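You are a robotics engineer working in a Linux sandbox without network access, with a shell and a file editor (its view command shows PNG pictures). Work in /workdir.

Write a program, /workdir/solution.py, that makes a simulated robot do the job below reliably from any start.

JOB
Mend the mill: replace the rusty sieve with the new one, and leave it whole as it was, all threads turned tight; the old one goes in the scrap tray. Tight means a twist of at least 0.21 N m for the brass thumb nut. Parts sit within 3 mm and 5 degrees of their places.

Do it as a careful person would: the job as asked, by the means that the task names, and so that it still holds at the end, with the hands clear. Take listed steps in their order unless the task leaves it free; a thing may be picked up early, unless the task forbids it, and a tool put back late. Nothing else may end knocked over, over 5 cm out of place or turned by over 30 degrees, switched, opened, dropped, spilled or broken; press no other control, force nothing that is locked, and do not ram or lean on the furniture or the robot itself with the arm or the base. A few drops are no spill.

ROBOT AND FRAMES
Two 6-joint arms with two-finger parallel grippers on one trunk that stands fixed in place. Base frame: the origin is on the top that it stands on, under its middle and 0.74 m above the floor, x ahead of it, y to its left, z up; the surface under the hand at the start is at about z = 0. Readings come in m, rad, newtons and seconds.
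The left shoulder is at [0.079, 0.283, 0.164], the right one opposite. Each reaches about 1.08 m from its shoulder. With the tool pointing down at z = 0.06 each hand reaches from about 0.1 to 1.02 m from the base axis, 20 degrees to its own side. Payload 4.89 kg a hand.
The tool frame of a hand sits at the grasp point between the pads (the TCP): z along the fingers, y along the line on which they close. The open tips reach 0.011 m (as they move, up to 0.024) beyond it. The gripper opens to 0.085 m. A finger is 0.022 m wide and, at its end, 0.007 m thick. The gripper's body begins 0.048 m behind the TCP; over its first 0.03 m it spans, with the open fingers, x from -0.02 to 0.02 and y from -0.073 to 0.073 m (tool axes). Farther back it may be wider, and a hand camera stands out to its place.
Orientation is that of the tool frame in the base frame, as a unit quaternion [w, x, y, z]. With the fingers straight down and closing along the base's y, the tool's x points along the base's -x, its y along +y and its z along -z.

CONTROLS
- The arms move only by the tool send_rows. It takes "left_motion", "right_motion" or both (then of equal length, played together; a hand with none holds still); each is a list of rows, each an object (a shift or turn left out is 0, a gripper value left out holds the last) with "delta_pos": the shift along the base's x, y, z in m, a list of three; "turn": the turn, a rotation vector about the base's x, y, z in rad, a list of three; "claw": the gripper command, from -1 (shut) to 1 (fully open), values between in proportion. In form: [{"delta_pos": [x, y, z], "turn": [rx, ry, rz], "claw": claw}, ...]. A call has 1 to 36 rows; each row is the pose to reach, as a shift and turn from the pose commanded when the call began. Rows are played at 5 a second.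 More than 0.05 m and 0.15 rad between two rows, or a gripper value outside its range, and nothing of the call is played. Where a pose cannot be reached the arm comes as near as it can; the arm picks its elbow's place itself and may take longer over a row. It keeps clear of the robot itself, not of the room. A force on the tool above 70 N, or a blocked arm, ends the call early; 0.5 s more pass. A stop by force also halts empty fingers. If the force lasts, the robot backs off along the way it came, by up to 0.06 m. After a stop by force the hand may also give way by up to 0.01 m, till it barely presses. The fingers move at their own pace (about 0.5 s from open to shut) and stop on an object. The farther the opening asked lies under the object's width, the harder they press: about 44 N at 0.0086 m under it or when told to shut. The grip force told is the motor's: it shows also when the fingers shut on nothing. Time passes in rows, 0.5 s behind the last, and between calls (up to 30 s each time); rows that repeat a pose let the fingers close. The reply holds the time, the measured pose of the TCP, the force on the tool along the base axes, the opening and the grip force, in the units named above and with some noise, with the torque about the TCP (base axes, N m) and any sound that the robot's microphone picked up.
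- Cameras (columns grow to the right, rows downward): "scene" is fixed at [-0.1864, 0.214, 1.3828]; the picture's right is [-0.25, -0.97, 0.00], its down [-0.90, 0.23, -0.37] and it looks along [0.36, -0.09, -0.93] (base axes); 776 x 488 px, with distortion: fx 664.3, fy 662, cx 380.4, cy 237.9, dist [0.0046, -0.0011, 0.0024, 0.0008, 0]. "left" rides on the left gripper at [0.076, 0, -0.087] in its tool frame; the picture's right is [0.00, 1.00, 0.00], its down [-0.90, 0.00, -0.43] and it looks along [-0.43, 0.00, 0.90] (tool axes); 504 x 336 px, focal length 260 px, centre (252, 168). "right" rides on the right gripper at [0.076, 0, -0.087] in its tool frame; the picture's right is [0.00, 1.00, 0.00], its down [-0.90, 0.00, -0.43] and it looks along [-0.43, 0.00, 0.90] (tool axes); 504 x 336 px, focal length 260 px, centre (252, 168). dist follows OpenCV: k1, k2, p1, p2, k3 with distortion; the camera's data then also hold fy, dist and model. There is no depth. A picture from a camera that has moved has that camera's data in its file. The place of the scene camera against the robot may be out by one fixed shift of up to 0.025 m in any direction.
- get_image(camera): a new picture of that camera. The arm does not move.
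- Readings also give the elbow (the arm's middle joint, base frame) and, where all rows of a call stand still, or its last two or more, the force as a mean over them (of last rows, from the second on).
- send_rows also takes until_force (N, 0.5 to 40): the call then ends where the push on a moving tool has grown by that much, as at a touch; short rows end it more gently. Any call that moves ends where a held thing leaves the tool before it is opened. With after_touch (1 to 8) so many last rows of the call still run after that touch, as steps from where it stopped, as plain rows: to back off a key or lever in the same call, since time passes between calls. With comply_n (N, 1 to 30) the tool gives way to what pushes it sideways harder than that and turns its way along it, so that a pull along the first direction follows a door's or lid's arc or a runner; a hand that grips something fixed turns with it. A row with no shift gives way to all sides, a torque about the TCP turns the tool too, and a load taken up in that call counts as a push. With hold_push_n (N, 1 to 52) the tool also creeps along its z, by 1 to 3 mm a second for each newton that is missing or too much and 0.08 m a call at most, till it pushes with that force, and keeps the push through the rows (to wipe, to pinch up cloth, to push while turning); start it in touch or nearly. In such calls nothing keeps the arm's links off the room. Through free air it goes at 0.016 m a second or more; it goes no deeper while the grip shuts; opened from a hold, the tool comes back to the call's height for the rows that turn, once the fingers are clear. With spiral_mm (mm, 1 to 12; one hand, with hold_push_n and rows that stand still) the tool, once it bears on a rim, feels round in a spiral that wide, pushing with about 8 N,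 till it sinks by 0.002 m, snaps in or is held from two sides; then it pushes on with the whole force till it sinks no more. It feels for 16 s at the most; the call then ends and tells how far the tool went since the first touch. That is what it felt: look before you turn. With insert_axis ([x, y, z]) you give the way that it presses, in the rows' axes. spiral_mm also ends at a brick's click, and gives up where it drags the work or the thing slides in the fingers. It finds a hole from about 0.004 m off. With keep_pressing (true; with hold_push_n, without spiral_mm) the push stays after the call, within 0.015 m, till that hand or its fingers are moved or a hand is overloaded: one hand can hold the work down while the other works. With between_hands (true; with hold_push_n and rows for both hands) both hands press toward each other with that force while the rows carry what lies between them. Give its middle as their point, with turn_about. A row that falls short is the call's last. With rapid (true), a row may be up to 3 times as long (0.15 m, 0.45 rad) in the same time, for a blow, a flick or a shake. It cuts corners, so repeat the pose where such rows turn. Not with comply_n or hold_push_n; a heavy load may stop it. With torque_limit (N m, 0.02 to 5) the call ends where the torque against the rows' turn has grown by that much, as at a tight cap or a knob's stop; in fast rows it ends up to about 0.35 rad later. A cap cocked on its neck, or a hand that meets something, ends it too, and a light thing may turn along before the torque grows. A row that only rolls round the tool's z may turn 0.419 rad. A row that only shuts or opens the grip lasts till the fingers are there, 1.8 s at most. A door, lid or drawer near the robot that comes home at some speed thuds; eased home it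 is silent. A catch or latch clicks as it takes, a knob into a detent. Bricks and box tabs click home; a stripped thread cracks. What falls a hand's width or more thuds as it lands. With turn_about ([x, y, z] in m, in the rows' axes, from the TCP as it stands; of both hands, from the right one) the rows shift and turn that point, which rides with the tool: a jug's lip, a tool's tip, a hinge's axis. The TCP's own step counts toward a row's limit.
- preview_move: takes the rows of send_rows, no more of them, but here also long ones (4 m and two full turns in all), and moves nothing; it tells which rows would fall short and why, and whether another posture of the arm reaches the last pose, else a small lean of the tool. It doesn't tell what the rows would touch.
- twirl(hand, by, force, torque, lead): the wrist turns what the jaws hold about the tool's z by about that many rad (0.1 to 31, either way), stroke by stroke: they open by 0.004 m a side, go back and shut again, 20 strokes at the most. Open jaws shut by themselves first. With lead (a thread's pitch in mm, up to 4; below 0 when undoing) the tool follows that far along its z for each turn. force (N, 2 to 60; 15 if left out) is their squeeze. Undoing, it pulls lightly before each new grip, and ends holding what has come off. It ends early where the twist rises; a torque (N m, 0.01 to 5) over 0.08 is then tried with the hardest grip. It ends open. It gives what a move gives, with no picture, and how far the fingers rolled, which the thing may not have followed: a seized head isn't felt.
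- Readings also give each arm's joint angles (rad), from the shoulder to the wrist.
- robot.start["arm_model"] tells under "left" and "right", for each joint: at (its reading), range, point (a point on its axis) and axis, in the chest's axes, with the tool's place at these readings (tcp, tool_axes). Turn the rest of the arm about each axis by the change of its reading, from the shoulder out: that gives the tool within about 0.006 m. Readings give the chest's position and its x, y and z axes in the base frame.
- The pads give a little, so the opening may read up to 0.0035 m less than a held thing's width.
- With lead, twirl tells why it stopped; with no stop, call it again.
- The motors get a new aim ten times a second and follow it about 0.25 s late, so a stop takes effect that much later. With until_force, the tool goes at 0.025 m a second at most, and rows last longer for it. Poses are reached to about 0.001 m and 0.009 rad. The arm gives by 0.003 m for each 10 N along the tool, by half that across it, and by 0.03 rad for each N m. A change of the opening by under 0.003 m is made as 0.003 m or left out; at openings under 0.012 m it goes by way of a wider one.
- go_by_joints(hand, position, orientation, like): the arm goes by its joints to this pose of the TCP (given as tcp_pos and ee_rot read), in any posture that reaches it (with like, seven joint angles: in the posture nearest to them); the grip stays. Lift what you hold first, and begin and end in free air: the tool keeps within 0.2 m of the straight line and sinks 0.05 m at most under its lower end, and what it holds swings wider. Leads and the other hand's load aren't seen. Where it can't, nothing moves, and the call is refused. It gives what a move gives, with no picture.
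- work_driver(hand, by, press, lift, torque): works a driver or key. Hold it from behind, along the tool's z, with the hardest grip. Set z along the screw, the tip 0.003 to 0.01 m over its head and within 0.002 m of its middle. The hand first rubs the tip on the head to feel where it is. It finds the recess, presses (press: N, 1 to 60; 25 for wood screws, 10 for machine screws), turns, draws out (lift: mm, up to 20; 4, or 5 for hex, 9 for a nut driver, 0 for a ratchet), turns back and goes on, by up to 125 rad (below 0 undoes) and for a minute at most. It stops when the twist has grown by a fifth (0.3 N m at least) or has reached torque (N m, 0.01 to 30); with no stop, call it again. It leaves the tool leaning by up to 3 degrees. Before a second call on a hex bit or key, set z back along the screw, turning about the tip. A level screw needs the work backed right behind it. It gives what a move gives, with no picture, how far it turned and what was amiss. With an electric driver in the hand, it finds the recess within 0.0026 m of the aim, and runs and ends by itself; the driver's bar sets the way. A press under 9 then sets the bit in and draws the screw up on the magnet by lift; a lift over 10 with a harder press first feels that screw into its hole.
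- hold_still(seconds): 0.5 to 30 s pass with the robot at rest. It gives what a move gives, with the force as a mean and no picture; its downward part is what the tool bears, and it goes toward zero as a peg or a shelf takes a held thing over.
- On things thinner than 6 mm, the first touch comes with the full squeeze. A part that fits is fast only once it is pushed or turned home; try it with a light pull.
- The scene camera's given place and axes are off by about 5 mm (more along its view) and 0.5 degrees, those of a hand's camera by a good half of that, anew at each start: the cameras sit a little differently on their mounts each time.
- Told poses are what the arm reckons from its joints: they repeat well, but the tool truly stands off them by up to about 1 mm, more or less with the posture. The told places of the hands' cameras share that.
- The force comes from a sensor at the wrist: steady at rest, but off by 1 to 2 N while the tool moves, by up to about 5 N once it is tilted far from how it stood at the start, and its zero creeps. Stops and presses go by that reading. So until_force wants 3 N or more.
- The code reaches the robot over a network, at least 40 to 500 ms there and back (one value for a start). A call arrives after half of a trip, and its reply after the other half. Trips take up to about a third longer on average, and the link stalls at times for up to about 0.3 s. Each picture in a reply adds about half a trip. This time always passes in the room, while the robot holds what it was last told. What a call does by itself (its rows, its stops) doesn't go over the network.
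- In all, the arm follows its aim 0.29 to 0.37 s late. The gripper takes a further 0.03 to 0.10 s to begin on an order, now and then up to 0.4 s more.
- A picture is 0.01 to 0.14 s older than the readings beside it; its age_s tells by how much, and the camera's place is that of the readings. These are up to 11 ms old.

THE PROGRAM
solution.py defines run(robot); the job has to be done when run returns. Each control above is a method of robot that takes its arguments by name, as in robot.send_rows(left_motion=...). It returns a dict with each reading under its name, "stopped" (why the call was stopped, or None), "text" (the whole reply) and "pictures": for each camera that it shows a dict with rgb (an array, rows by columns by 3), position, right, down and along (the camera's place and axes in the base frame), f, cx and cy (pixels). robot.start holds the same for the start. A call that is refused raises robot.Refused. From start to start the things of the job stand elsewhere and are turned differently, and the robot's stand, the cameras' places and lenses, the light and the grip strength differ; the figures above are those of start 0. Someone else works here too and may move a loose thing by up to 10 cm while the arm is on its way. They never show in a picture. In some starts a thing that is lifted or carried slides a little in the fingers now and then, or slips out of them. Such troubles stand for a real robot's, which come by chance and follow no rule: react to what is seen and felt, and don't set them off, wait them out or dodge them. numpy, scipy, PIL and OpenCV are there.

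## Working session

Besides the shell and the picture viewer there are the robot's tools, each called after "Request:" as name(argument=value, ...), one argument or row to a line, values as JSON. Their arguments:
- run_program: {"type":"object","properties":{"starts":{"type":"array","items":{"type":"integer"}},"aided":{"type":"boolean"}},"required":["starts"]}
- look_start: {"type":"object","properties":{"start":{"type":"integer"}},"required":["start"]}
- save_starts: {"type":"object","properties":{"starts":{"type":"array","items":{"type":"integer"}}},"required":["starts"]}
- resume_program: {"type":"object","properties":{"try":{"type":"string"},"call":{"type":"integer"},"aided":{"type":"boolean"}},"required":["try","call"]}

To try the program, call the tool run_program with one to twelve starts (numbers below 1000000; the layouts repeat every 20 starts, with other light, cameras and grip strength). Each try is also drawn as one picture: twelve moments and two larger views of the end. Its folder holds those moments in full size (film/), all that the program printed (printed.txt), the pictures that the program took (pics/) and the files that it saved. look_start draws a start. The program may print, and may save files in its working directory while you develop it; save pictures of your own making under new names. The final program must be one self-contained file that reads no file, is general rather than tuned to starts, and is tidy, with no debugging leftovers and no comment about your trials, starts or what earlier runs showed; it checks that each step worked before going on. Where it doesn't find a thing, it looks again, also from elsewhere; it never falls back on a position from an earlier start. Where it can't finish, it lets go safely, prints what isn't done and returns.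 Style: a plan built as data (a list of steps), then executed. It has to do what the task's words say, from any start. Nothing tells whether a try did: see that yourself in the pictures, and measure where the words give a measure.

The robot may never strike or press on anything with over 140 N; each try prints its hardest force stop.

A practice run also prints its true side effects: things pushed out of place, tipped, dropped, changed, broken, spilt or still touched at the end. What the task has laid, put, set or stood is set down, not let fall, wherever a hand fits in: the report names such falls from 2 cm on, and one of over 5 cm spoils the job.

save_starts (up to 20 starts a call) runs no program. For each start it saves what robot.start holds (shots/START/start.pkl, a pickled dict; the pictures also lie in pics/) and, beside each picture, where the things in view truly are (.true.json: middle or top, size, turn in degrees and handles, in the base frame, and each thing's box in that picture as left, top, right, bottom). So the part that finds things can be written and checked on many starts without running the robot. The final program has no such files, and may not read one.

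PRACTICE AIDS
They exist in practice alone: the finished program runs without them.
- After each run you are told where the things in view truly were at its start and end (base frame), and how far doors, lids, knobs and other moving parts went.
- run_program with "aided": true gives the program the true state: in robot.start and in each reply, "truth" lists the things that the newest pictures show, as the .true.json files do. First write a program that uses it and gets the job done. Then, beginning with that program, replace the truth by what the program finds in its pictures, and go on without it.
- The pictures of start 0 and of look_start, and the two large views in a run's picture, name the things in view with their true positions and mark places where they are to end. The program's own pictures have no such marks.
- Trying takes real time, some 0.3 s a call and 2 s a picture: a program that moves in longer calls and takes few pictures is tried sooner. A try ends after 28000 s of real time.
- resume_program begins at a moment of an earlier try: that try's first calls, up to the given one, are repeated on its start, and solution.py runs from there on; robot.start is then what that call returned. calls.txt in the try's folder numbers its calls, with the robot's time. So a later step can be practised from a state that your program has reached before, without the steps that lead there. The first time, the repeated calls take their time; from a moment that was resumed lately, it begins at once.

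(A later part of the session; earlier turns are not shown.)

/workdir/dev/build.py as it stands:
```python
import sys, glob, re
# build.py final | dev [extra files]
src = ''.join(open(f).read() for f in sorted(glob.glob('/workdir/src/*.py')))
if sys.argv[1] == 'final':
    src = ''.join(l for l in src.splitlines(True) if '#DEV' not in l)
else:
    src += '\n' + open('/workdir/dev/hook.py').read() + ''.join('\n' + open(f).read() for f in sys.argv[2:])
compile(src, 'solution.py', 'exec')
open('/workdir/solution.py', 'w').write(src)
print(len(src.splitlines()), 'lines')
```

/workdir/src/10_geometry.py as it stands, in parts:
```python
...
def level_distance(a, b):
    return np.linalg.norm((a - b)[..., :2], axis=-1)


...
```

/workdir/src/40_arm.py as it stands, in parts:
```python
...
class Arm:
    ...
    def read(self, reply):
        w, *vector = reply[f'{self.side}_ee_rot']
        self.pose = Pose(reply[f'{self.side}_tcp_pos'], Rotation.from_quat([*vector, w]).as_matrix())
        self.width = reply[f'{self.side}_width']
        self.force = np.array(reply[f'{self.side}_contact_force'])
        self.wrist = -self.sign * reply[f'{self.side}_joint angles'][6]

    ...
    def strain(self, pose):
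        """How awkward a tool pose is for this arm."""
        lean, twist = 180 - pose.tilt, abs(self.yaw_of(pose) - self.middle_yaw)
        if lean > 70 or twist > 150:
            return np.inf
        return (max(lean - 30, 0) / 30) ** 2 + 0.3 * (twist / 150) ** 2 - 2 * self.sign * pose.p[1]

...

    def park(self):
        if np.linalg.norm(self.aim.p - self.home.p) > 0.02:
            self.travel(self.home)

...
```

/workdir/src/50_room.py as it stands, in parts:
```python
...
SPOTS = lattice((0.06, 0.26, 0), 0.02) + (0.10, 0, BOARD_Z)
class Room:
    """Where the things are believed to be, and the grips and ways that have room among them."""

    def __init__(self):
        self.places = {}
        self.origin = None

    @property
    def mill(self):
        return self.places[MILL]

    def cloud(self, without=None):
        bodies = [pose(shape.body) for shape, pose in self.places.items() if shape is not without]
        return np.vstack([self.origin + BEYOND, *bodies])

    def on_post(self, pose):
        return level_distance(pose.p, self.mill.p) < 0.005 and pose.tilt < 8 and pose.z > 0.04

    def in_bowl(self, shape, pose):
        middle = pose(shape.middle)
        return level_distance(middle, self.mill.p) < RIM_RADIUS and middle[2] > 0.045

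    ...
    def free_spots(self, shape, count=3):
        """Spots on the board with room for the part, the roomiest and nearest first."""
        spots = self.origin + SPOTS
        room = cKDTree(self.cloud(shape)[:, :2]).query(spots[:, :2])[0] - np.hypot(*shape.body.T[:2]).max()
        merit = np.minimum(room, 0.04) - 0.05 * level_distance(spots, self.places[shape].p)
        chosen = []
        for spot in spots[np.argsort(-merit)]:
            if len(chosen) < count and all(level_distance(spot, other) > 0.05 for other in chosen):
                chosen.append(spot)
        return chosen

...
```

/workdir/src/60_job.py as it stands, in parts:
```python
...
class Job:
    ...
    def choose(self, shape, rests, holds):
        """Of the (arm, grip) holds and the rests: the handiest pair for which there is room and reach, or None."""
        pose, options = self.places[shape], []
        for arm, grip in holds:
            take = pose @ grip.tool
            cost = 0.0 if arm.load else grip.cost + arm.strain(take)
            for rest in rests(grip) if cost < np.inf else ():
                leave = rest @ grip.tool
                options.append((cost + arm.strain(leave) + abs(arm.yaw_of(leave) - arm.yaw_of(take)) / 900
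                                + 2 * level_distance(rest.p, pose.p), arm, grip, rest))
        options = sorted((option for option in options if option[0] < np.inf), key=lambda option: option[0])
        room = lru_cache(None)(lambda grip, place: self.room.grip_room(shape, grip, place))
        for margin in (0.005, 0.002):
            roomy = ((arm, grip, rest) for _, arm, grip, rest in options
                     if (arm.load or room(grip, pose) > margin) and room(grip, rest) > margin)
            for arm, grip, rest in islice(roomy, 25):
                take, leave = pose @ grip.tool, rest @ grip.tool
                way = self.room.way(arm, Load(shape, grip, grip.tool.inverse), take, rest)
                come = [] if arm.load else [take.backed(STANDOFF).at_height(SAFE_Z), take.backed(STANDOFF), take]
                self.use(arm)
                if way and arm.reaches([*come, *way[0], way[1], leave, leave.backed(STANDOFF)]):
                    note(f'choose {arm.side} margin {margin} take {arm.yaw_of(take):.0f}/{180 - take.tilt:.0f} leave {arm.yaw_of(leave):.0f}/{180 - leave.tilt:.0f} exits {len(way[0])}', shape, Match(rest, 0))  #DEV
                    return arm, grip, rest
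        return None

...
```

```bash
cd /workdir; python3 - <<'EOF'
p='/workdir/src/50_room.py'; s=open(p).read()
s=s.replace('''"""Spots on the board with room for the part, the roomiest and nearest first."""''','''"""Spots on the board for the part: roomy, near, and rather not on the side of the mill's handle."""''')
s=s.replace("""        merit = np.minimum(room, 0.04) - 0.05 * level_distance(spots, self.places[shape].p)
""","""        merit = (np.minimum(room, 0.05) - 0.05 * level_distance(spots, self.places[shape].p)
                 - 0.03 * (SPOTS[:, 1] * self.mill.r[1, 0] > -0.01))
""")
open(p,'w').write(s)
p='/workdir/src/60_job.py'; s=open(p).read()
s=s.replace("cost = 0.0 if arm.load else grip.cost + arm.strain(take)","cost = 0.0 if arm.load else grip.cost + arm.strain(take) + 0.4 * arm.parked")
open(p,'w').write(s)
p='/workdir/src/40_arm.py'; s=open(p).read()
s=s.replace("""    def park(self):
        if np.linalg.norm(self.aim.p - self.home.p) > 0.02:
""","""    @property
    def parked(self):
        return np.linalg.norm(self.aim.p - self.home.p) < 0.02

    def park(self):
        if not self.parked:
""")
open(p,'w').write(s)
EOF
python3 /tmp/t9.py | tail -7; python3 dev/build.py dev
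```

```text
nut right take 0/0 [235.  34. 166.] leave 0/0 [ 120. -120.   12.] 0 0 room 0.0077 0.0101 way [array([235.,  34., 194.])] [355. -86. 194.] 1.0s
crank left take -90/0 [235.  34. 138.] leave -60/0 [120. 260.  12.] -60 0 room 0.006 0.03 way [array([235.,  34., 250.])] [355. 294. 250.] 0.3s
old right take 30/30 [243.23  38.75  81.15] leave 30/30 [ -25. -225.   16.] 0 0 room 0.0059 0.0297 way [array([243.23,  38.75, 199.15])] [ 218.23 -186.25  199.15] 0.3s
new left take 0/30 [200.63 224.    45.15] leave 0/30 [ 0.  0. 48.] 0 0 room 0.0213 0.006 way [array([200.63, 224.  , 199.15])] [244.5   34.   199.15] 0.5s
new left take 60/30 [211.63 164.02  45.15] leave 30/30 [ 0.  0. 48.] -30 0 room 0.0119 0.0059 way [array([211.63, 164.02,  51.15]), array([211.63, 214.02,  51.15]), array([211.63, 214.02, 199.15])] [243.23  38.75 199.15] 1.8s
crank left take -60/0 [355. 294.  96.] leave -90/0 [ 0.  0. 54.] -90 0 room 0.03 0.006 way [array([355., 294., 250.])] [235.  34. 250.] 0.1s
thumb nut right take 0/0 [355. -86.  40.] leave 0/0 [  0.   0. 146.] 0 0 room 0.0101 0.012 way [array([355., -86., 194.])] [235.  34. 194.] 0.5s
1362 lines
```

Request:
run_program(
  starts=[1,5,7,14],
  aided=true,
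)

```text
start 1: the program ran to its end; ended at 661 s after 278 calls; force stops 0; side effects: none; picture: runs/017_start1/film.png
truly, at the start (base frame, m): vegetable mill bowl middle [0.259, 0.058, 0.085], turned -90.0 degrees; new sieve middle [0.19, 0.224, 0.024], turned -90.0 degrees; mill crank middle [0.235, 0.017, 0.114], turned -90.0 degrees; brass thumb nut middle [0.235, 0.034, 0.146], turned -90.0 degrees; rusty sieve middle [0.235, 0.034, 0.06], turned -90.0 degrees; scrap top [0.21, -0.191, 0.016], turned -90.0 degrees; leaflet middle [0.601, 0.077, 0.133], turned -92.0 degrees; cheese mill middle [0.835, -0.288, 0.245], turned 90.0 degrees
truly, at the end (base frame, m): vegetable mill bowl middle [0.257, 0.056, 0.085], turned -90.0 degrees; new sieve middle [0.232, 0.032, 0.06], turned -89.0 degrees; mill crank middle [0.233, 0.016, 0.114], turned -89.0 degrees; brass thumb nut middle [0.233, 0.032, 0.146], turned 10.0 degrees; rusty sieve middle [0.212, -0.194, 0.028], turned -82.0 degrees; nutcracker lever middle [0.807, -0.465, 0.286], turned to 0.0 degrees (shut 0.0, open 77.0)
truly, parts that move: nutcracker lever turns from 0 (shut) to 77 (open) degrees: 0 at the start, 0 to 0 on the way, 0 at the end
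The mill is mended.

start 5: the program ran to its end; ended at 574 s after 282 calls; force stops 0; side effects: none; picture: runs/017_start5/film.png
truly, at the start (base frame, m): vegetable mill bowl middle [0.267, 0.079, 0.085], turned -91.0 degrees; new sieve middle [0.202, 0.247, 0.024], turned -91.0 degrees; mill crank middle [0.242, 0.039, 0.114], turned -91.0 degrees; brass thumb nut middle [0.242, 0.056, 0.146], turned -91.0 degrees; rusty sieve middle [0.242, 0.056, 0.06], turned -91.0 degrees; scrap top [0.212, -0.168, 0.016], turned -91.0 degrees; leaflet middle [0.599, 0.098, 0.133], turned -89.0 degrees
truly, at the end (base frame, m): vegetable mill bowl middle [0.26, 0.079, 0.085], turned -91.0 degrees; new sieve middle [0.236, 0.056, 0.06], turned -92.0 degrees; mill crank middle [0.236, 0.039, 0.114], turned -90.0 degrees; brass thumb nut middle [0.236, 0.055, 0.146], turned -10.0 degrees; rusty sieve middle [0.214, -0.169, 0.028], turned -90.0 degrees; scrap top [0.212, -0.168, 0.016], turned -91.0 degrees; nutcracker lever middle [0.807, -0.465, 0.286], turned to 0.0 degrees (shut 0.0, open 77.0); cheese mill middle [0.835, -0.288, 0.245], turned 90.0 degrees
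truly, parts that move: nutcracker lever turns from 0 (shut) to 77 (open) degrees: 0 at the start, 0 to 0 on the way, 0 at the end
The mill is mended.

start 7: the program ran to its end; ended at 548 s after 280 calls; force stops 0; side effects: none; picture: runs/017_start7/film.png
truly, at the start (base frame, m): vegetable mill bowl middle [0.309, 0.02, 0.085], turned -88.0 degrees; new sieve middle [0.234, 0.184, 0.024], turned -88.0 degrees; mill crank middle [0.286, -0.021, 0.114], turned -88.0 degrees; brass thumb nut middle [0.286, -0.004, 0.146], turned -88.0 degrees; rusty sieve middle [0.286, -0.004, 0.06], turned -88.0 degrees; scrap top [0.269, -0.23, 0.016], turned -88.0 degrees; cheese mill middle [0.885, -0.338, 0.245], turned 90.0 degrees; cheese dish middle [0.885, -0.25, 0.14], turned 90.0 degrees; leaflet middle [0.653, 0.01, 0.133], turned -91.0 degrees; nutcracker lever middle [0.857, -0.515, 0.286], turned to 0.0 degrees (shut 0.0, open 77.0); spinner lid middle [0.947, -0.04, 0.243], turned to -0.0 degrees (shut 0.0, open 95.0); salad spinner middle [0.937, -0.04, 0.174], turned 90.0 degrees; spinner crank middle [0.945, 0.007, 0.282], turned to -0.0 degrees (shut 0.0, open 360.0); spinner basket middle [0.945, -0.04, 0.164], turned to -0.0 degrees (shut 0.0, open 360.0)
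truly, at the end (base frame, m): vegetable mill bowl middle [0.308, 0.02, 0.085], turned -89.0 degrees; new sieve middle [0.284, -0.004, 0.06], turned -88.0 degrees; mill crank middle [0.285, -0.02, 0.114], turned -87.0 degrees; brass thumb nut middle [0.284, -0.004, 0.146], turned -2.0 degrees; rusty sieve middle [0.271, -0.233, 0.028], turned -83.0 degrees; scrap top [0.269, -0.23, 0.016], turned -88.0 degrees; scrap tray middle [0.269, -0.23, 0.021], turned -88.0 degrees
truly, parts that move: nutcracker lever turns from 0 (shut) to 77 (open) degrees: 0 at the start, 0 to 0 on the way, 0 at the end; spinner lid turns from 0 (shut) to 95 (open) degrees: -0 at the start, -0 to -0 on the way, -0 at the end; spinner crank turns from 0 (shut) to 360 (open) degrees: -0 at the start, -0 to -0 on the way, -0 at the end; spinner basket turns from 0 (shut) to 360 (open) degrees: -0 at the start, -0 to -0 on the way, -0 at the end
The mill is mended.

start 14: the program ran to its end; ended at 762 s after 368 calls; force stops 0; side effects: none; picture: runs/017_start14/film.png
truly, at the start (base frame, m): vegetable mill bowl middle [0.265, 0.062, 0.085], turned -92.0 degrees; new sieve middle [0.202, 0.231, 0.024], turned -92.0 degrees; mill crank middle [0.24, 0.022, 0.114], turned -92.0 degrees; brass thumb nut middle [0.24, 0.039, 0.146], turned -92.0 degrees; rusty sieve middle [0.24, 0.039, 0.06], turned -92.0 degrees; leaflet middle [0.601, -0.006, 0.133], turned -90.0 degrees; cheese mill presser middle [0.825, -0.3, 0.352], slid to -0.0 (shut 0.0, open 0.038); cheese mill lid middle [0.846, -0.3, 0.383], turned to -0.0 degrees (shut 0.0, open 100.0); cheese dish middle [0.835, -0.2, 0.14], turned 90.0 degrees; cheese mill middle [0.835, -0.288, 0.245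], turned 90.0 degrees; salad spinner middle [0.887, 0.01, 0.174], turned 90.0 degrees; spinner basket middle [0.895, 0.01, 0.164], turned to -0.0 degrees (shut 0.0, open 360.0); mill board middle [0.3, 0.037, 0.006], turned -92.0 degrees
truly, at the end (base frame, m): vegetable mill bowl middle [0.264, 0.063, 0.085], turned -93.0 degrees; new sieve middle [0.238, 0.04, 0.06], turned -96.0 degrees; mill crank middle [0.238, 0.024, 0.114], turned -92.0 degrees; brass thumb nut middle [0.239, 0.04, 0.146], turned -35.0 degrees; rusty sieve middle [0.21, -0.185, 0.028], turned -83.0 degrees; scrap top [0.208, -0.185, 0.016], turned -92.0 degrees; nutcracker lever middle [0.807, -0.465, 0.286], turned to 0.0 degrees (shut 0.0, open 77.0); cheese mill presser middle [0.825, -0.3, 0.352], slid to -0.0 (shut 0.0, open 0.038); cheese mill lid middle [0.846, -0.3, 0.383], turned to -0.0 degrees (shut 0.0, open 100.0); cheese mill middle [0.835, -0.288, 0.245], turned 90.0 degrees
truly, parts that move: cheese mill presser slides from 0 (shut) to 38 (open) mm: -0 at the start, -0 to -0 on the way, -0 at the end; cheese mill lid turns from 0 (shut) to 100 (open) degrees: -0 at the start, -0 to -0 on the way, -0 at the end; spinner basket turns from 0 (shut) to 360 (open) degrees: -0 at the start, -0 to -0 on the way, -0 at the end; nutcracker lever turns from 0 (shut) to 77 (open) degrees: 0 at the start, 0 to 0 on the way, 0 at the end
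unscrew the thumb nut: the thumb nut slipped out of the fingers
put the crank back: the crank is not where it was expected
The mill is mended.
```

```bash
cd /workdir; grep -v picture runs/017_start5/log.txt | cut -c1-210 | awk 'NR<48 || NR>72' | grep -v "^#.*w=4[0-9].*Mz=-\?0.0[0-9]* *$" | head -230
```

```text
* ===== clear the view cpu=0
#1 [3] r [ 419.8 -420.   360. ] yaw=0/0 w=85.1 F=[0.7, 0.3, 0.1] Mz=0.01   
#2 [5] l [419.7 420.3 360.1] yaw=0/0 w=85.1 F=[0.5, -0.3, -0.1] Mz=0.02   
* ===== find the mill cpu=0
#3 [8] r [3.275e+02 1.000e-01 3.692e+02] yaw=0/25 w=85.1 F=[-0.4, 0.7, 0.2] Mz=0.04   
* mill mill p=[241.9  60.9   0. ] yaw=0.0 tilt=0.0 merit=1.01 ERR=[-1.   5.2  0. ] trueyaw=-91.0 truetilt=0 cpu=1
* ===== sight in the right camera cpu=1
#6 [10] r [271.4  61.  216.8] yaw=-0/25 w=85.1 F=[-0.4, 0.6, 0.5] Mz=0.05   
#9 [15] r [242.9  64.5 222.3] yaw=-105/0 w=85.1 F=[1.0, 0.5, -0.4] Mz=0.01   
#12 [19] r [238.5  60.3 221.8] yaw=15/0 w=85.1 F=[0.9, 0.3, -0.4] Mz=0.01   
#15 [23] r [244.   58.1 222. ] yaw=135/0 w=85.1 F=[0.3, 0.1, 0.2] Mz=0.01   
* calib [-2.5 -1.  -1.8 -2.4 -5.  -2.5  1.4  0.9] mill p=[242.8  56.    0. ] yaw=0.0 tilt=0.0 merit=0.92 ERR=[-0.1  0.3  0. ] trueyaw=-91.0 truetilt=0 cpu=2
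* calib crank p=[242.9  55.7  54. ] yaw=-91.2 tilt=0.0 merit=0.70 ERR=[ 0.5 -0.3 -0. ] trueyaw=-91.0 truetilt=0 cpu=2
* ===== sight in the left camera cpu=2
#17 [28] r [ 420.3 -420.8  359.8] yaw=0/0 w=85.1 F=[0.5, 0.2, -0.4] Mz=0.01   
#19 [32] l [274.4  57.  215.6] yaw=-0/25 w=85.1 F=[-0.4, -0.1, -0.7] Mz=0.02   
#22 [36] l [242.6  55.3 223. ] yaw=105/0 w=85.1 F=[0.7, -0.8, -0.5] Mz=0.02   
#25 [40] l [242.3  57.1 222.7] yaw=-15/0 w=85.1 F=[0.7, -0.3, -0.3] Mz=0.01   
#28 [45] l [243.   56.9 222.5] yaw=-135/0 w=85.1 F=[0.5, -0.6, -0.2] Mz=0.03   
* calib [-0.7 -1.4  3.2  1.4 -6.  -3.8  0.5 -0.5] mill p=[241.   55.4   0. ] yaw=0.0 tilt=0.0 merit=0.87 ERR=[-1.9 -0.3  0. ] trueyaw=-91.0 truetilt=0 cpu=2
* calib crank p=[241.   55.3  54. ] yaw=-91.1 tilt=0.0 merit=0.72 ERR=[-1.4 -0.7 -0. ] trueyaw=-91.0 truetilt=0 cpu=2
* ===== find the handle, the tray and the new sieve cpu=2
#31 [50] l [301.8  61.7 388.3] yaw=0/25 w=85.1 F=[0.3, -0.5, 0.0] Mz=-0.02   
* tray scrap tray p=[ 212.9 -167.8   16. ] yaw=-1.0 tilt=0.0 merit=1.22 ERR=[0.9 0.2 0. ] trueyaw=-91.0 truetilt=None cpu=4
* handle 1.00 mill p=[241.   55.4   0. ] yaw=44.1 tilt=0.0 merit=0.00 ERR=[-1.9 -0.3  0. ] trueyaw=-91.0 truetilt=0 cpu=4
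* survey new sieve p=[198.8 246.7  12. ] yaw=0.0 tilt=0.0 merit=1.03 ERR=[-3.2 -0.3  0. ] trueyaw=-91.0 truetilt=0 cpu=5
* ===== unscrew the thumb nut cpu=5
#33 [58] l [377.2 187.7 214.8] yaw=-136/20 w=55.1 F=[0.6, -0.6, -0.3] Mz=0.0   
#34 [61] l [377.1 187.6 166.1] yaw=-136/20 w=55.1 F=[0.8, -0.4, -0.4] Mz=-0.01 {'until_force': 6}  
* handle 1.00 mill p=[241.   55.4   0. ] yaw=43.7 tilt=0.0 merit=0.00 ERR=[-1.9 -0.3  0. ] trueyaw=-91.0 truetilt=0 cpu=5
#36 [62] l [377.4 186.8 166.1] yaw=-136/20 w=55.1 F=[1.0, -0.1, -1.0] Mz=0.01   
#37 [66] l [364.5 173.9 114.7] yaw=-136/20 w=55.1 F=[0.9, 0.3, -0.3] Mz=0.0 {'until_force': 5}  
#38 [67] l [364.5 174.2 115. ] yaw=-136/20 w=25.1 F=[1.1, 0.1, -0.3] Mz=-0.04   
#39 [71] r [240.3  55.5 215.1] yaw=-100/0 w=50.5 F=[0.5, 0.0, -0.3] Mz=0.0   
* confirm thumb nut p=[242.9  56.3 138. ] yaw=0.0 tilt=0.0 merit=0.86 ERR=[0.9 0.3 0.5] trueyaw=-91.0 truetilt=0 cpu=5
#41 [72] r [242.7  55.7 215.5] yaw=-100/0 w=50.5 F=[0.2, 0.2, 0.2] Mz=0.0   
#42 [73] r [242.6  55.6 206.2] yaw=-100/0 w=50.5 F=[0.2, 0.6, 0.1] Mz=0.01 {'until_force': 6}  
* confirm thumb nut p=[243.   56.6 138. ] yaw=0.0 tilt=0.0 merit=0.80 ERR=[1.  0.6 0.5] trueyaw=-91.0 truetilt=0 cpu=5
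#44 [75] r [242.7  56.7 206.2] yaw=-100/0 w=50.5 F=[-0.2, 0.1, 0.1] Mz=0.0   
#45 [77] r [242.8  57.  165.7] yaw=-100/0 w=50.5 F=[0.3, 0.1, 0.1] Mz=0.0 {'until_force': 5}  
#46 [78] r [242.8  57.1 165.8] yaw=-100/0 w=50.5 F=[0.0, 0.0, -0.1] Mz=0.0   
#47 [80] r [243.1  55.6 165.8] yaw=-100/0 w=50.5 F=[0.4, 0.8, -0.1] Mz=0.01   
#48 [81] r [242.3  55.5 166.2] yaw=-100/0 w=31.5 F=[-2.8, -1.5, 0.9] Mz=-0.07   
* confirm thumb nut p=[243.  56. 138.] yaw=0.0 tilt=0.0 merit=0.79 ERR=[ 0.  -0.   0.5] trueyaw=-91.0 truetilt=0 cpu=5
#50 [84] r [242.9  55.5 166.2] yaw=-66/0 w=31.5 F=[-3.4, -0.6, -0.3] Mz=-0.03   
#51 [87] r [242.6  55.7 167.2] yaw=-157/0 w=31.5 F=[-3.9, 0.2, 0.1] Mz=-0.04   
#78 [147] r [243.   56.8 171.9] yaw=-96/0 w=31.9 F=[-3.0, -0.3, 0.3] Mz=0.01   
#79 [150] r [243.1  56.5 173.2] yaw=-157/0 w=31.9 F=[0.8, 1.3, -0.2] Mz=-0.02   
#80 [152] r [243.1  56.4 173.2] yaw=-157/0 w=31.9 F=[0.6, 1.0, -0.3] Mz=-0.01 {'until_force': 3} stopped in row 3 (right hand): the force on the tool changed 
#81 [153] r [243.1  56.4 173.2] yaw=-157/0 w=31.9 F=[0.8, 1.3, -0.3] Mz=-0.02   
#84 [159] r [242.9  56.6 172.9] yaw=-96/0 w=31.9 F=[-1.9, -0.5, 0.2] Mz=0.01   
#85 [162] r [243.4  56.8 173.6] yaw=-157/0 w=31.9 F=[0.9, 0.4, -0.8] Mz=0.01   
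#86 [164] r [243.5  57.  179. ] yaw=-157/0 w=31.9 F=[0.8, -0.6, -1.7] Mz=0.01 {'until_force': 3}  
#87 [166] l [364.5 174.5 114.8] yaw=-136/19 w=50.5 F=[0.0, -0.6, -0.6] Mz=0.01   
#88 [167] l [379.  188.7 171.4] yaw=-136/19 w=50.5 F=[0.8, -0.3, -1.0] Mz=-0.01   
#89 [168] l [379.  189.  215.7] yaw=-136/19 w=50.5 F=[0.8, -0.6, -0.9] Mz=-0.03   
#90 [174] l [420.3 420.9 360. ] yaw=0/0 w=50.5 F=[0.7, -1.1, -0.1] Mz=0.01   
* choose right margin 0.005 take 203/0 leave 79/0 exits 1 thumb nut p=[ 361.9 -119.1   12. ] yaw=178.9 tilt=0.0 merit=0.00 cpu=5
#92 [175] r [243.6  56.8 193.7] yaw=-157/0 w=31.5 F=[0.2, 0.1, -1.4] Mz=-0.02 {'until_force': 5}  
#93 [179] r [ 362.1 -119.   193.8] yaw=79/0 w=31.5 F=[0.5, 0.3, -0.9] Mz=-0.01   
#94 [182] r [ 362.2 -118.5   74.6] yaw=79/0 w=31.5 F=[0.2, 0.6, -1.1] Mz=0.0   
#95 [183] r [ 362.4 -118.3   50.2] yaw=79/0 w=31.5 F=[0.2, 0.6, -0.4] Mz=0.0 {'until_force': 4}  
#96 [186] r [ 362.5 -118.3   39.9] yaw=79/0 w=31.5 F=[0.6, -0.2, -0.4] Mz=0.0 {'until_force': 3.5} stopped in row 8 (right hand): the force on the tool changed 
* confirm thumb nut p=[ 363.8 -117.4   12. ] yaw=179.1 tilt=0.0 merit=1.03 ERR=[ 0.8 -0.4 -0.5] trueyaw=14.0 truetilt=0 cpu=5
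* ===== lay the thumb nut aside cpu=5
* ===== lay the crank aside cpu=5
* choose left margin 0.005 take -91/0 leave -61/0 exits 1 crank p=[361.9 320.9  12. ] yaw=-61.1 tilt=0.0 merit=0.00 cpu=6
#103 [197] l [240.9  56.1 214.9] yaw=-91/1 w=38.4 F=[0.6, -0.5, 0.1] Mz=0.03   
* confirm crank p=[241.5  56.7  54. ] yaw=-89.6 tilt=0.0 merit=0.89 ERR=[-1.4  0.7 -0. ] trueyaw=-90.0 truetilt=1 cpu=6
#105 [198] l [241.9  57.5 214.8] yaw=-89/1 w=38.4 F=[0.3, -1.1, -0.2] Mz=0.02   
#106 [201] l [242.   57.7 178. ] yaw=-89/1 w=38.4 F=[0.6, -0.5, 0.1] Mz=0.04 {'until_force': 6}  
* confirm crank p=[241.6  56.2  54. ] yaw=-89.7 tilt=0.0 merit=0.90 ERR=[-1.3  0.2 -0. ] trueyaw=-90.0 truetilt=1 cpu=6
#108 [202] l [242.1  56.6 178.2] yaw=-89/1 w=38.4 F=[0.5, -0.9, -0.1] Mz=0.03   
#109 [205] l [242.2  56.7 138.4] yaw=-89/1 w=38.4 F=[0.7, -0.7, -0.4] Mz=0.03 {'until_force': 5}  
#110 [206] l [242.1  56.7 138.4] yaw=-89/1 w=38.4 F=[0.7, -0.6, -0.2] Mz=0.02   
#111 [207] l [242.1  56.7 138.4] yaw=-89/1 w=38.4 F=[0.6, -0.7, -0.2] Mz=0.03   
#112 [208] l [242.   56.6 138. ] yaw=-89/1 w=20.1 F=[1.5, -0.8, -0.2] Mz=0.02   
* confirm crank p=[240.4  56.5  54. ] yaw=-90.3 tilt=0.0 merit=0.55 ERR=[-1.7  0.5 -0. ] trueyaw=-90.0 truetilt=1 cpu=6
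#114 [214] l [241.4  57.1 249.8] yaw=-89/1 w=20.1 F=[0.0, -0.3, -1.3] Mz=0.0 {'until_force': 5}  
#115 [217] l [362.9 322.3 250.1] yaw=-60/1 w=20.1 F=[0.7, -1.0, -1.0] Mz=0.01   
#116 [219] l [362.9 322.  130.8] yaw=-60/1 w=20.1 F=[0.0, -0.6, -1.3] Mz=0.0   
#117 [222] l [363.1 322.1 105.7] yaw=-60/1 w=20.1 F=[0.9, 0.2, -1.3] Mz=0.03 {'until_force': 4}  
#118 [223] l [362.9 322.4  97.1] yaw=-60/1 w=20.1 F=[0.6, -0.4, -1.5] Mz=0.01 {'until_force': 3.5} stopped in row 7 (left hand): the force on the tool changed  
#119 [225] l [362.9 322.4  97.1] yaw=-60/1 w=38.4 F=[0.6, -0.6, -0.4] Mz=0.01   
#120 [226] l [363.  321.5 136.6] yaw=-60/1 w=38.4 F=[1.1, -0.8, -0.3] Mz=0.0   
* confirm crank p=[361.3 322.4  12. ] yaw=-60.5 tilt=0.0 merit=0.98 ERR=[-1.4 -0.4  0. ] trueyaw=-61.0 truetilt=0 cpu=6
* ===== put the rusty sieve in the scrap tray cpu=6
#122 [228] l [363.1 321.6 214.8] yaw=-60/1 w=38.4 F=[0.6, -0.7, 0.2] Mz=0.0   
#123 [230] l [420.  420.2 359.4] yaw=-0/0 w=38.4 F=[0.6, -0.7, -0.1] Mz=0.01   
#125 [233] r [ 240.  -168.7  285.9] yaw=0/25 w=85.1 F=[-0.3, 0.3, 0.3] Mz=0.0   
* tray scrap tray p=[ 213.8 -169.7   16. ] yaw=-1.3 tilt=0.0 merit=1.22 ERR=[ 1.8 -1.7  0. ] trueyaw=-91.0 truetilt=None cpu=7
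* choose right margin 0.005 take 30/30 leave 30/30 exits 1 rusty sieve p=[ 213.8 -169.7   16. ] yaw=0.0 tilt=0.0 merit=0.00 cpu=7
#128 [237] r [265.8  70.  214.9] yaw=30/30 w=38.4 F=[-1.0, 1.8, -0.2] Mz=0.14   
* confirm rusty sieve p=[241.7  54.2  48. ] yaw=0.0 tilt=0.0 merit=0.88 ERR=[-0.3 -2.8  0. ] trueyaw=-91.0 truetilt=0 cpu=8
#130 [238] r [266.7  68.9 214.8] yaw=30/30 w=38.4 F=[-0.8, 2.1, -0.2] Mz=0.15   
#131 [243] r [266.6  68.4 116.2] yaw=30/30 w=38.4 F=[-0.7, 2.1, -0.1] Mz=0.13 {'until_force': 6}  
* confirm rusty sieve p=[242.8  56.5  48. ] yaw=0.0 tilt=0.0 merit=0.83 ERR=[ 0.8 -0.5  0. ] trueyaw=-91.0 truetilt=0 cpu=8
#133 [245] r [267.5  70.4 116.1] yaw=30/30 w=38.4 F=[-1.6, 2.1, 0.3] Mz=0.18   
#134 [247] r [250.4  61.   81.5] yaw=30/30 w=38.4 F=[-0.6, 2.2, 0.2] Mz=0.15 {'until_force': 5}  
#135 [248] r [250.5  61.   81.6] yaw=30/30 w=38.4 F=[-0.9, 2.2, 0.0] Mz=0.16   
#136 [249] r [250.5  61.   81.6] yaw=30/30 w=38.4 F=[-0.6, 2.1, 0.1] Mz=0.15   
#137 [251] r [250.6  61.   81.7] yaw=30/30 w=19.4 F=[-1.1, 1.5, 3.5] Mz=0.14   
* confirm rusty sieve p=[242.2  55.   48. ] yaw=0.0 tilt=0.0 merit=0.86 ERR=[ 0.2 -1.   0. ] trueyaw=-91.0 truetilt=0 cpu=8
#139 [257] r [250.8  61.1 200.2] yaw=30/30 w=19.4 F=[-0.4, 1.2, -0.9] Mz=0.05 {'until_force': 5}  
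#140 [260] r [ 221.6 -163.9  199.5] yaw=30/30 w=19.4 F=[-1.2, 1.9, -1.3] Mz=0.13   
#141 [262] r [ 222.  -163.9   84.6] yaw=30/30 w=19.4 F=[-1.2, 2.4, -0.8] Mz=0.19   
#142 [264] r [ 221.6 -164.    59.6] yaw=30/30 w=19.4 F=[-1.1, 1.6, -0.4] Mz=0.13 {'until_force': 4}  
#143 [266] r [ 222.2 -163.8   49.7] yaw=30/30 w=19.4 F=[-1.5, 2.1, 1.0] Mz=0.15 {'until_force': 3.5} stopped in row 7 (right hand): the force on the tool changed 
#144 [267] r [ 222.2 -163.8   49.7] yaw=30/30 w=38.4 F=[-1.2, 2.0, 0.3] Mz=0.15   
#145 [269] r [ 239.2 -153.9   84. ] yaw=30/30 w=38.4 F=[-0.8, 1.4, 0.3] Mz=0.1   
* confirm rusty sieve p=[ 214.6 -169.    16. ] yaw=0.0 tilt=0.0 merit=1.04 ERR=[0.6 0.  0. ] trueyaw=-90.0 truetilt=0 cpu=8
* ===== seat the new sieve cpu=8
#147 [271] r [ 239.3 -153.9  215. ] yaw=30/30 w=38.4 F=[-1.0, 1.7, -0.3] Mz=0.12   
#148 [274] r [ 419.7 -420.4  360.2] yaw=0/0 w=38.4 F=[0.1, 0.3, -0.8] Mz=-0.01   
* choose left margin 0.005 take 0/30 leave 0/30 exits 1 new sieve p=[241.   55.4  48. ] yaw=0.0 tilt=0.0 merit=0.00 cpu=8
#150 [277] l [228.2 246.9 214. ] yaw=0/30 w=38.4 F=[0.4, -0.4, -0.1] Mz=-0.03   
* confirm new sieve p=[199.8 246.5  12. ] yaw=0.0 tilt=0.0 merit=1.12 ERR=[-2.2 -0.5  0. ] trueyaw=-91.0 truetilt=0 cpu=9
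#152 [278] l [229.3 247.  214. ] yaw=-0/30 w=38.4 F=[0.1, -0.8, -0.5] Mz=-0.05   
#153 [284] l [229.  246.1  79.5] yaw=-0/30 w=38.0 F=[0.3, -0.3, 0.1] Mz=-0.02 {'until_force': 6}  
* confirm new sieve p=[200.2 246.5  12. ] yaw=0.0 tilt=0.0 merit=1.14 ERR=[-1.8 -0.5  0. ] trueyaw=-91.0 truetilt=0 cpu=9
#155 [286] l [228.9 246.1  79.6] yaw=-0/30 w=38.0 F=[0.5, -0.2, 0.1] Mz=-0.02   
#156 [288] l [210.  246.1  44.8] yaw=-0/30 w=38.0 F=[0.6, -0.6, 0.5] Mz=-0.02 {'until_force': 5}  
#157 [290] l [210.1 246.1  44.8] yaw=-0/30 w=38.4 F=[0.6, -0.6, 0.4] Mz=-0.01   
#158 [291] l [208.7 247.   45.1] yaw=-0/30 w=38.4 F=[0.8, -0.6, 0.1] Mz=-0.02   
#159 [292] l [208.7 247.   45.1] yaw=0/30 w=20.1 F=[1.0, -0.7, 0.2] Mz=-0.01   
* confirm new sieve p=[199.8 246.4  12. ] yaw=0.0 tilt=0.0 merit=1.10 ERR=[-2.2 -0.6  0. ] trueyaw=-91.0 truetilt=0 cpu=9
#161 [299] l [208.9 247.  199.3] yaw=-0/30 w=20.1 F=[0.8, -0.1, -1.4] Mz=0.0 {'until_force': 5}  
#162 [302] l [249.4  56.7 198.5] yaw=-0/30 w=20.1 F=[0.2, 0.0, -1.2] Mz=0.02   
* held [-0.1 -0.2  0.4] new sieve p=[240.6  55.9 165.8] yaw=-0.3 tilt=0.2 merit=1.12 ERR=[-1.5 -1.1 -0.2] trueyaw=-92.0 truetilt=0 cpu=9
* hover mill p=[240.9  56.1   0. ] yaw=43.7 tilt=0.0 merit=0.93 ERR=[-2.  -0.6  0. ] trueyaw=-91.0 truetilt=0 cpu=9
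#164 [303] l [249.4  56.8 196.1] yaw=-0/30 w=20.1 F=[-0.2, 0.2, -0.6] Mz=0.03   
#165 [304] l [249.4  56.8 196.2] yaw=-0/30 w=20.1 F=[0.1, 0.2, -0.7] Mz=0.03   
#166 [308] l [249.5  57.2 160.8] yaw=-0/30 w=20.1 F=[0.0, -0.8, -0.6] Mz=-0.02 {'until_force': 3.5}  
#167 [313] l [250.   57.1  80.7] yaw=-0/30 w=20.1 F=[0.0, -0.6, 0.5] Mz=-0.01 {'until_force': 6} stopped in row 23 (left hand): the force on the tool changed 
* thread above seat -0.4 cpu=9
#168 [314] l [250.   57.1  80.7] yaw=-0/30 w=38.0 F=[-0.3, -0.6, -0.4] Mz=0.01   
#169 [315] l [269.6  57.1 115.8] yaw=-0/30 w=38.0 F=[0.3, -0.7, -0.8] Mz=-0.03   
* confirm new sieve p=[240.8  55.9  48. ] yaw=-0.3 tilt=0.0 merit=0.81 ERR=[-1.2 -1.1  0. ] trueyaw=-92.0 truetilt=0 cpu=9
* ===== put the crank back cpu=9
* choose left margin 0.005 take -61/0 leave -91/0 exits 1 crank p=[240.9  56.1  54. ] yaw=-91.1 tilt=0.0 merit=0.00 cpu=9
#172 [317] l [269.4  57.  215.1] yaw=-0/30 w=38.0 F=[-0.2, -0.3, -0.5] Mz=-0.02   
#173 [321] l [360.9 322.5 215.2] yaw=-60/0 w=38.0 F=[0.6, -0.8, -0.1] Mz=0.01   
* confirm crank p=[360.6 322.8  12. ] yaw=-59.8 tilt=0.0 merit=0.91 ERR=[-1.8  0.1  0. ] trueyaw=-61.0 truetilt=0 cpu=9
#175 [322] l [360.1 322.5 214.9] yaw=-60/0 w=38.0 F=[0.4, -0.6, -0.3] Mz=0.02   
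#176 [326] l [360.1 322.6 136.5] yaw=-60/0 w=38.0 F=[0.7, -0.5, 0.0] Mz=0.03 {'until_force': 6}  
* confirm crank p=[360.9 322.6  12. ] yaw=-60.4 tilt=0.0 merit=1.04 ERR=[-1.7 -0.1  0. ] trueyaw=-61.0 truetilt=0 cpu=9
#178 [328] l [360.  322.5 135.4] yaw=-60/0 w=38.0 F=[0.8, -0.6, 0.5] Mz=0.03   
#179 [330] l [360.2 322.3  96.1] yaw=-60/0 w=38.0 F=[0.8, -0.2, -0.2] Mz=0.02 {'until_force': 5}  
#180 [331] l [360.3 322.3  96.2] yaw=-60/0 w=38.0 F=[0.6, -0.3, -0.2] Mz=0.02   
#181 [332] l [361.2 322.7  96. ] yaw=-60/0 w=38.0 F=[0.7, -0.8, 0.0] Mz=0.02   
#182 [334] l [361.2 322.6  96. ] yaw=-60/0 w=20.1 F=[0.1, -1.4, 0.1] Mz=0.0   
* confirm crank p=[359.8 321.7  12. ] yaw=-58.8 tilt=0.0 merit=0.86 ERR=[-1.4 -0.9  0. ] trueyaw=-60.0 truetilt=0 cpu=10
#184 [341] l [361.2 322.7 249.7] yaw=-60/0 w=20.1 F=[1.3, 0.1, -1.8] Mz=0.01 {'until_force': 5}  
#185 [344] l [242.7  56.4 249.8] yaw=-92/1 w=20.1 F=[0.8, -0.3, -1.5] Mz=-0.01   
* held [ 0.1 -1.4 -1.1] crank p=[241.5  54.2 164.7] yaw=-91.9 tilt=0.6 merit=0.73 ERR=[-1.3 -1.2 -1.2] trueyaw=-92.0 truetilt=0 cpu=10
* hover mill p=[240.4  56.6   0. ] yaw=43.7 tilt=0.0 merit=0.73 ERR=[-2.5 -0.1  0. ] trueyaw=-91.0 truetilt=0 cpu=10
#187 [346] l [241.7  59.1 248.2] yaw=-92/1 w=20.1 F=[1.1, -0.7, -1.5] Mz=0.0   
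#188 [347] l [241.7  59.  248.1] yaw=-92/1 w=20.1 F=[0.9, -0.5, -1.6] Mz=0.01   
#189 [350] l [241.5  58.8 222.2] yaw=-92/1 w=20.1 F=[0.8, -0.6, -0.9] Mz=0.01 {'until_force': 3.5} stopped in row 11 (left hand): the force on the tool changed 
* thread above seat 83.1 cpu=10
#190 [362] l [241.9  58.3 142.8] yaw=-92/1 w=20.1 F=[0.6, -2.3, -0.6] Mz=0.04 {'hold_push_n': 5, 'spiral_mm': 4, 'insert_axis': [0, 0, -1]}  
#191 [364] l [241.8  58.5 141.9] yaw=-92/1 w=38.4 F=[0.5, -0.6, 0.0] Mz=0.04   
#192 [365] l [241.2  58.8 182.2] yaw=-92/1 w=38.4 F=[0.6, -0.6, -0.4] Mz=0.0   
* confirm crank p=[240.9  55.4  54. ] yaw=-90.0 tilt=0.0 merit=0.85 ERR=[-1.2 -0.6 -0. ] trueyaw=-91.0 truetilt=1 cpu=10
* ===== put the thumb nut on the post cpu=10
* choose left margin 0.005 take -31/0 leave -30/0 exits 1 thumb nut p=[240.4  56.6 146. ] yaw=180.0 tilt=0.0 merit=0.00 cpu=10
#195 [367] l [241.1  58.8 214.6] yaw=-92/1 w=38.4 F=[0.9, -0.5, -0.5] Mz=0.0   
#196 [370] l [ 363.3 -117.2  213.9] yaw=-31/0 w=50.5 F=[0.3, -0.3, -0.2] Mz=0.02   
* confirm thumb nut p=[ 361.4 -118.8   12. ] yaw=179.1 tilt=0.0 merit=1.01 ERR=[-1.6 -1.8 -0.5] trueyaw=14.0 truetilt=0 cpu=10
#198 [371] l [ 361.1 -118.2  214. ] yaw=-31/0 w=50.5 F=[0.4, -0.5, -0.3] Mz=0.01   
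#199 [377] l [ 361.2 -118.8   79.3] yaw=-31/0 w=50.5 F=[0.6, -0.6, 0.7] Mz=0.04 {'until_force': 6}  
* confirm thumb nut p=[ 361.8 -118.4   12. ] yaw=179.1 tilt=0.0 merit=0.96 ERR=[-1.2 -1.4 -0.5] trueyaw=14.0 truetilt=0 cpu=10
#201 [378] l [ 361.2 -117.7   79.4] yaw=-31/0 w=50.5 F=[0.5, -0.5, 0.4] Mz=0.04   
#202 [381] l [ 361.2 -117.8   39.3] yaw=-31/0 w=50.5 F=[1.2, -0.9, -0.1] Mz=0.04 {'until_force': 5}  
#203 [382] l [ 361.2 -117.8   39.4] yaw=-31/0 w=50.5 F=[1.2, -0.9, -0.1] Mz=0.02   
#204 [383] l [ 361.9 -118.6   39.9] yaw=-31/0 w=50.5 F=[0.6, -0.9, 0.4] Mz=0.03   
#205 [385] l [ 361.9 -118.7   39.8] yaw=-31/0 w=30.8 F=[0.6, -0.8, 0.4] Mz=0.02   
* confirm thumb nut p=[ 361.2 -120.    12. ] yaw=179.1 tilt=0.0 merit=1.02 ERR=[-0.8 -1.  -0.5] trueyaw=14.0 truetilt=0 cpu=11
#207 [393] l [ 361.6 -118.2  193.4] yaw=-31/0 w=30.8 F=[0.6, 0.1, -0.6] Mz=0.0 {'until_force': 5}  
#208 [395] l [241.   57.4 193.8] yaw=-30/1 w=30.8 F=[1.2, -0.7, -0.5] Mz=0.01   
* held [ 0.8 -0.4 -1.8] thumb nut p=[241.   55.7 164.2] yaw=-179.9 tilt=0.3 merit=1.06 ERR=[ 0.  -1.3 -1.3] trueyaw=15.0 truetilt=0 cpu=11
* hover mill p=[243.1  54.4   0. ] yaw=43.7 tilt=0.0 merit=0.66 ERR=[ 0.2 -2.3  0. ] trueyaw=-91.0 truetilt=0 cpu=11
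#210 [397] l [243.6  55.9 192.4] yaw=-30/1 w=30.8 F=[-0.1, -0.4, -0.1] Mz=0.03   
#211 [398] l [242.7  55.9 192.2] yaw=-30/1 w=30.8 F=[0.0, -0.1, -0.4] Mz=0.02   
#212 [399] l [242.3  56.3 183.7] yaw=-30/1 w=30.8 F=[-0.3, 0.8, -0.9] Mz=0.01 {'until_force': 3.5} stopped in row 5 (left hand): the force on the tool changed  
* thread above seat 8.1 cpu=11
#213 [418] l [234.2  56.7 173. ] yaw=-30/1 w=30.8 F=[-1.6, -2.4, 5.2] Mz=0.04 {'hold_push_n': 5, 'spiral_mm': 4, 'insert_axis': [0, 0, -1]}  the left tool went since the first touch: [-0.0077, -0.0001, -0.0002]
#214 [420] l [234.2  56.7 173. ] yaw=-30/0 w=50.2 F=[0.1, 0.2, 0.1] Mz=0.04   
#215 [422] l [234.1  57.7 211.6] yaw=-30/1 w=50.2 F=[0.5, -0.3, 0.5] Mz=0.01   
* confirm thumb nut p=[232.9  55.4 146. ] yaw=-179.9 tilt=0.0 merit=0.92 ERR=[-2.1 -0.6  0.5] trueyaw=15.0 truetilt=0 cpu=11
* ===== screw the thumb nut tight cpu=11
#217 [423] l [234.2  57.8 213.6] yaw=-30/1 w=50.2 F=[0.7, -0.3, 0.2] Mz=0.01   
#218 [427] l [380.3 186.3 213.3] yaw=-137/20 w=55.1 F=[0.6, -0.9, -0.5] Mz=-0.02   
#219 [430] l [380.2 186.5 164.6] yaw=-136/20 w=55.1 F=[0.9, -0.3, -0.5] Mz=-0.01 {'until_force': 6}  
* handle 1.00 mill p=[243.1  54.4   0. ] yaw=45.5 tilt=0.0 merit=0.00 ERR=[ 8.6 -1.7  0. ] trueyaw=-92.0 truetilt=0 cpu=11
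#221 [431] l [375.9 190.6 164.6] yaw=-135/20 w=55.1 F=[0.6, -0.4, -0.4] Mz=0.01   
#222 [434] l [363.1 176.9 113.6] yaw=-135/20 w=55.1 F=[0.4, -0.6, -0.8] Mz=0.0 {'until_force': 5}  
#223 [436] l [363.  177.2 113.1] yaw=-135/20 w=25.8 F=[0.1, -0.2, -0.5] Mz=-0.36   
#224 [442] r [232.5  55.4 215.2] yaw=175/0 w=50.5 F=[0.6, -0.8, -1.0] Mz=-0.01   
* confirm thumb nut p=[235.3  56.1 146. ] yaw=-179.9 tilt=0.0 merit=1.04 ERR=[0.3 0.1 0.5] trueyaw=16.0 truetilt=0 cpu=11
#226 [443] r [234.6  56.2 215.4] yaw=175/0 w=50.5 F=[0.7, -0.5, -1.1] Mz=-0.01   
#227 [444] r [234.9  56.1 214.1] yaw=175/0 w=50.5 F=[0.9, -0.1, -1.0] Mz=-0.01 {'until_force': 6}  
* confirm thumb nut p=[235.5  55.9 146. ] yaw=-179.9 tilt=0.0 merit=1.04 ERR=[ 0.5 -0.1  0.5] trueyaw=16.0 truetilt=0 cpu=11
#229 [445] r [234.9  56.1 214.1] yaw=175/0 w=50.5 F=[0.8, -0.1, -0.9] Mz=-0.01   
#230 [448] r [234.8  55.7 174.2] yaw=175/0 w=50.5 F=[0.7, 0.3, -1.2] Mz=0.0 {'until_force': 5}  
#231 [449] r [234.8  55.7 174.3] yaw=175/0 w=50.5 F=[0.7, 0.1, -1.0] Mz=0.0   
#232 [450] r [236.1  55.9 174.2] yaw=175/0 w=50.5 F=[0.8, -0.1, -0.7] Mz=0.0   
#233 [452] r [236.1  55.6 174.3] yaw=175/0 w=31.5 F=[0.7, -5.1, 0.8] Mz=-0.02   
* confirm thumb nut p=[235.7  56.  146. ] yaw=-179.9 tilt=0.0 merit=0.92 ERR=[0.7 0.  0.5] trueyaw=16.0 truetilt=0 cpu=11
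#235 [453] r [236.1  55.5 174.2] yaw=175/0 w=31.5 F=[1.3, -0.8, -0.7] Mz=-0.01 {'until_force': 3} stopped in row 3 (right hand): the force on the tool changed 
#236 [457] r [235.1  56.8 173.3] yaw=-94/0 w=31.5 F=[-1.3, 2.0, 0.0] Mz=0.02 {'torque_limit': 0.15}  
#239 [464] r [235.8  55.9 173.8] yaw=-157/0 w=31.5 F=[0.9, -3.3, -0.3] Mz=-0.03   
#240 [468] r [235.2  56.2 172.7] yaw=-94/0 w=31.5 F=[0.5, -0.4, -0.4] Mz=0.02 {'torque_limit': 0.15}  
#243 [474] r [235.7  55.7 172.4] yaw=-156/0 w=31.5 F=[1.0, 0.0, -0.4] Mz=0.01   
#244 [478] r [235.   56.3 171.1] yaw=-94/0 w=31.5 F=[-1.9, -0.4, -0.3] Mz=0.01 {'torque_limit': 0.15}  
#247 [484] r [235.9  55.9 170.9] yaw=-157/0 w=31.9 F=[1.0, -2.3, 0.1] Mz=-0.01   
#248 [488] r [235.4  56.  170. ] yaw=-94/0 w=31.9 F=[-2.6, -0.3, -0.1] Mz=0.03 {'torque_limit': 0.15}  
#251 [494] r [235.9  55.6 170.3] yaw=-156/0 w=31.9 F=[1.0, -2.6, -0.1] Mz=0.01   
#252 [497] r [235.4  56.4 169.3] yaw=-94/0 w=31.9 F=[-1.5, -0.8, -0.8] Mz=0.04 {'torque_limit': 0.15}  
#255 [503] r [235.8  55.7 168.8] yaw=-156/0 w=31.9 F=[0.7, -3.4, 0.3] Mz=0.0   
#256 [507] r [235.2  56.1 167.6] yaw=-95/0 w=31.9 F=[0.5, 0.1, -0.7] Mz=0.04 {'torque_limit': 0.15}  
#259 [513] r [235.8  55.8 168.1] yaw=-156/0 w=31.9 F=[0.6, -0.1, 0.0] Mz=-0.01   
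#260 [520] r [235.2  56.1 166.9] yaw=-95/0 w=31.9 F=[1.0, 0.6, -0.9] Mz=0.04 {'torque_limit': 0.15}  
#263 [526] r [235.6  55.5 166.8] yaw=-156/0 w=31.9 F=[1.5, -1.5, -0.3] Mz=0.01   
#264 [529] r [235.   56.4 166.6] yaw=88/0 w=30.8 F=[0.2, 3.0, -0.4] Mz=-0.08 {'torque_limit': 0.15} stopped in row 13 (right hand): the torque grew by the amoun 
#265 [542] r [235.3  55.9 166.7] yaw=66/0 w=46.0 F=[0.2, 0.4, -0.8] Mz=0.0 {'hand': 'right', 'by': 3.0, 'force': 30, 'torque': 0.33, 'lead': 1.25} the twist at the wrist rose to the torque asked for fingers rol
#266 [543] r [235.3  55.9 166.7] yaw=66/0 w=50.2 F=[-0.1, 0.4, -0.8] Mz=0.0   
#267 [545] r [235.4  55.8 206.7] yaw=66/0 w=50.2 F=[0.6, 0.5, -1.0] Mz=-0.01   
#268 [546] l [363.  177.7 113. ] yaw=-136/19 w=50.5 F=[0.6, -0.3, -0.1] Mz=0.0   
#269 [547] l [377.3 192.  169.4] yaw=-136/19 w=50.5 F=[0.5, -0.6, -1.2] Mz=-0.02   
```

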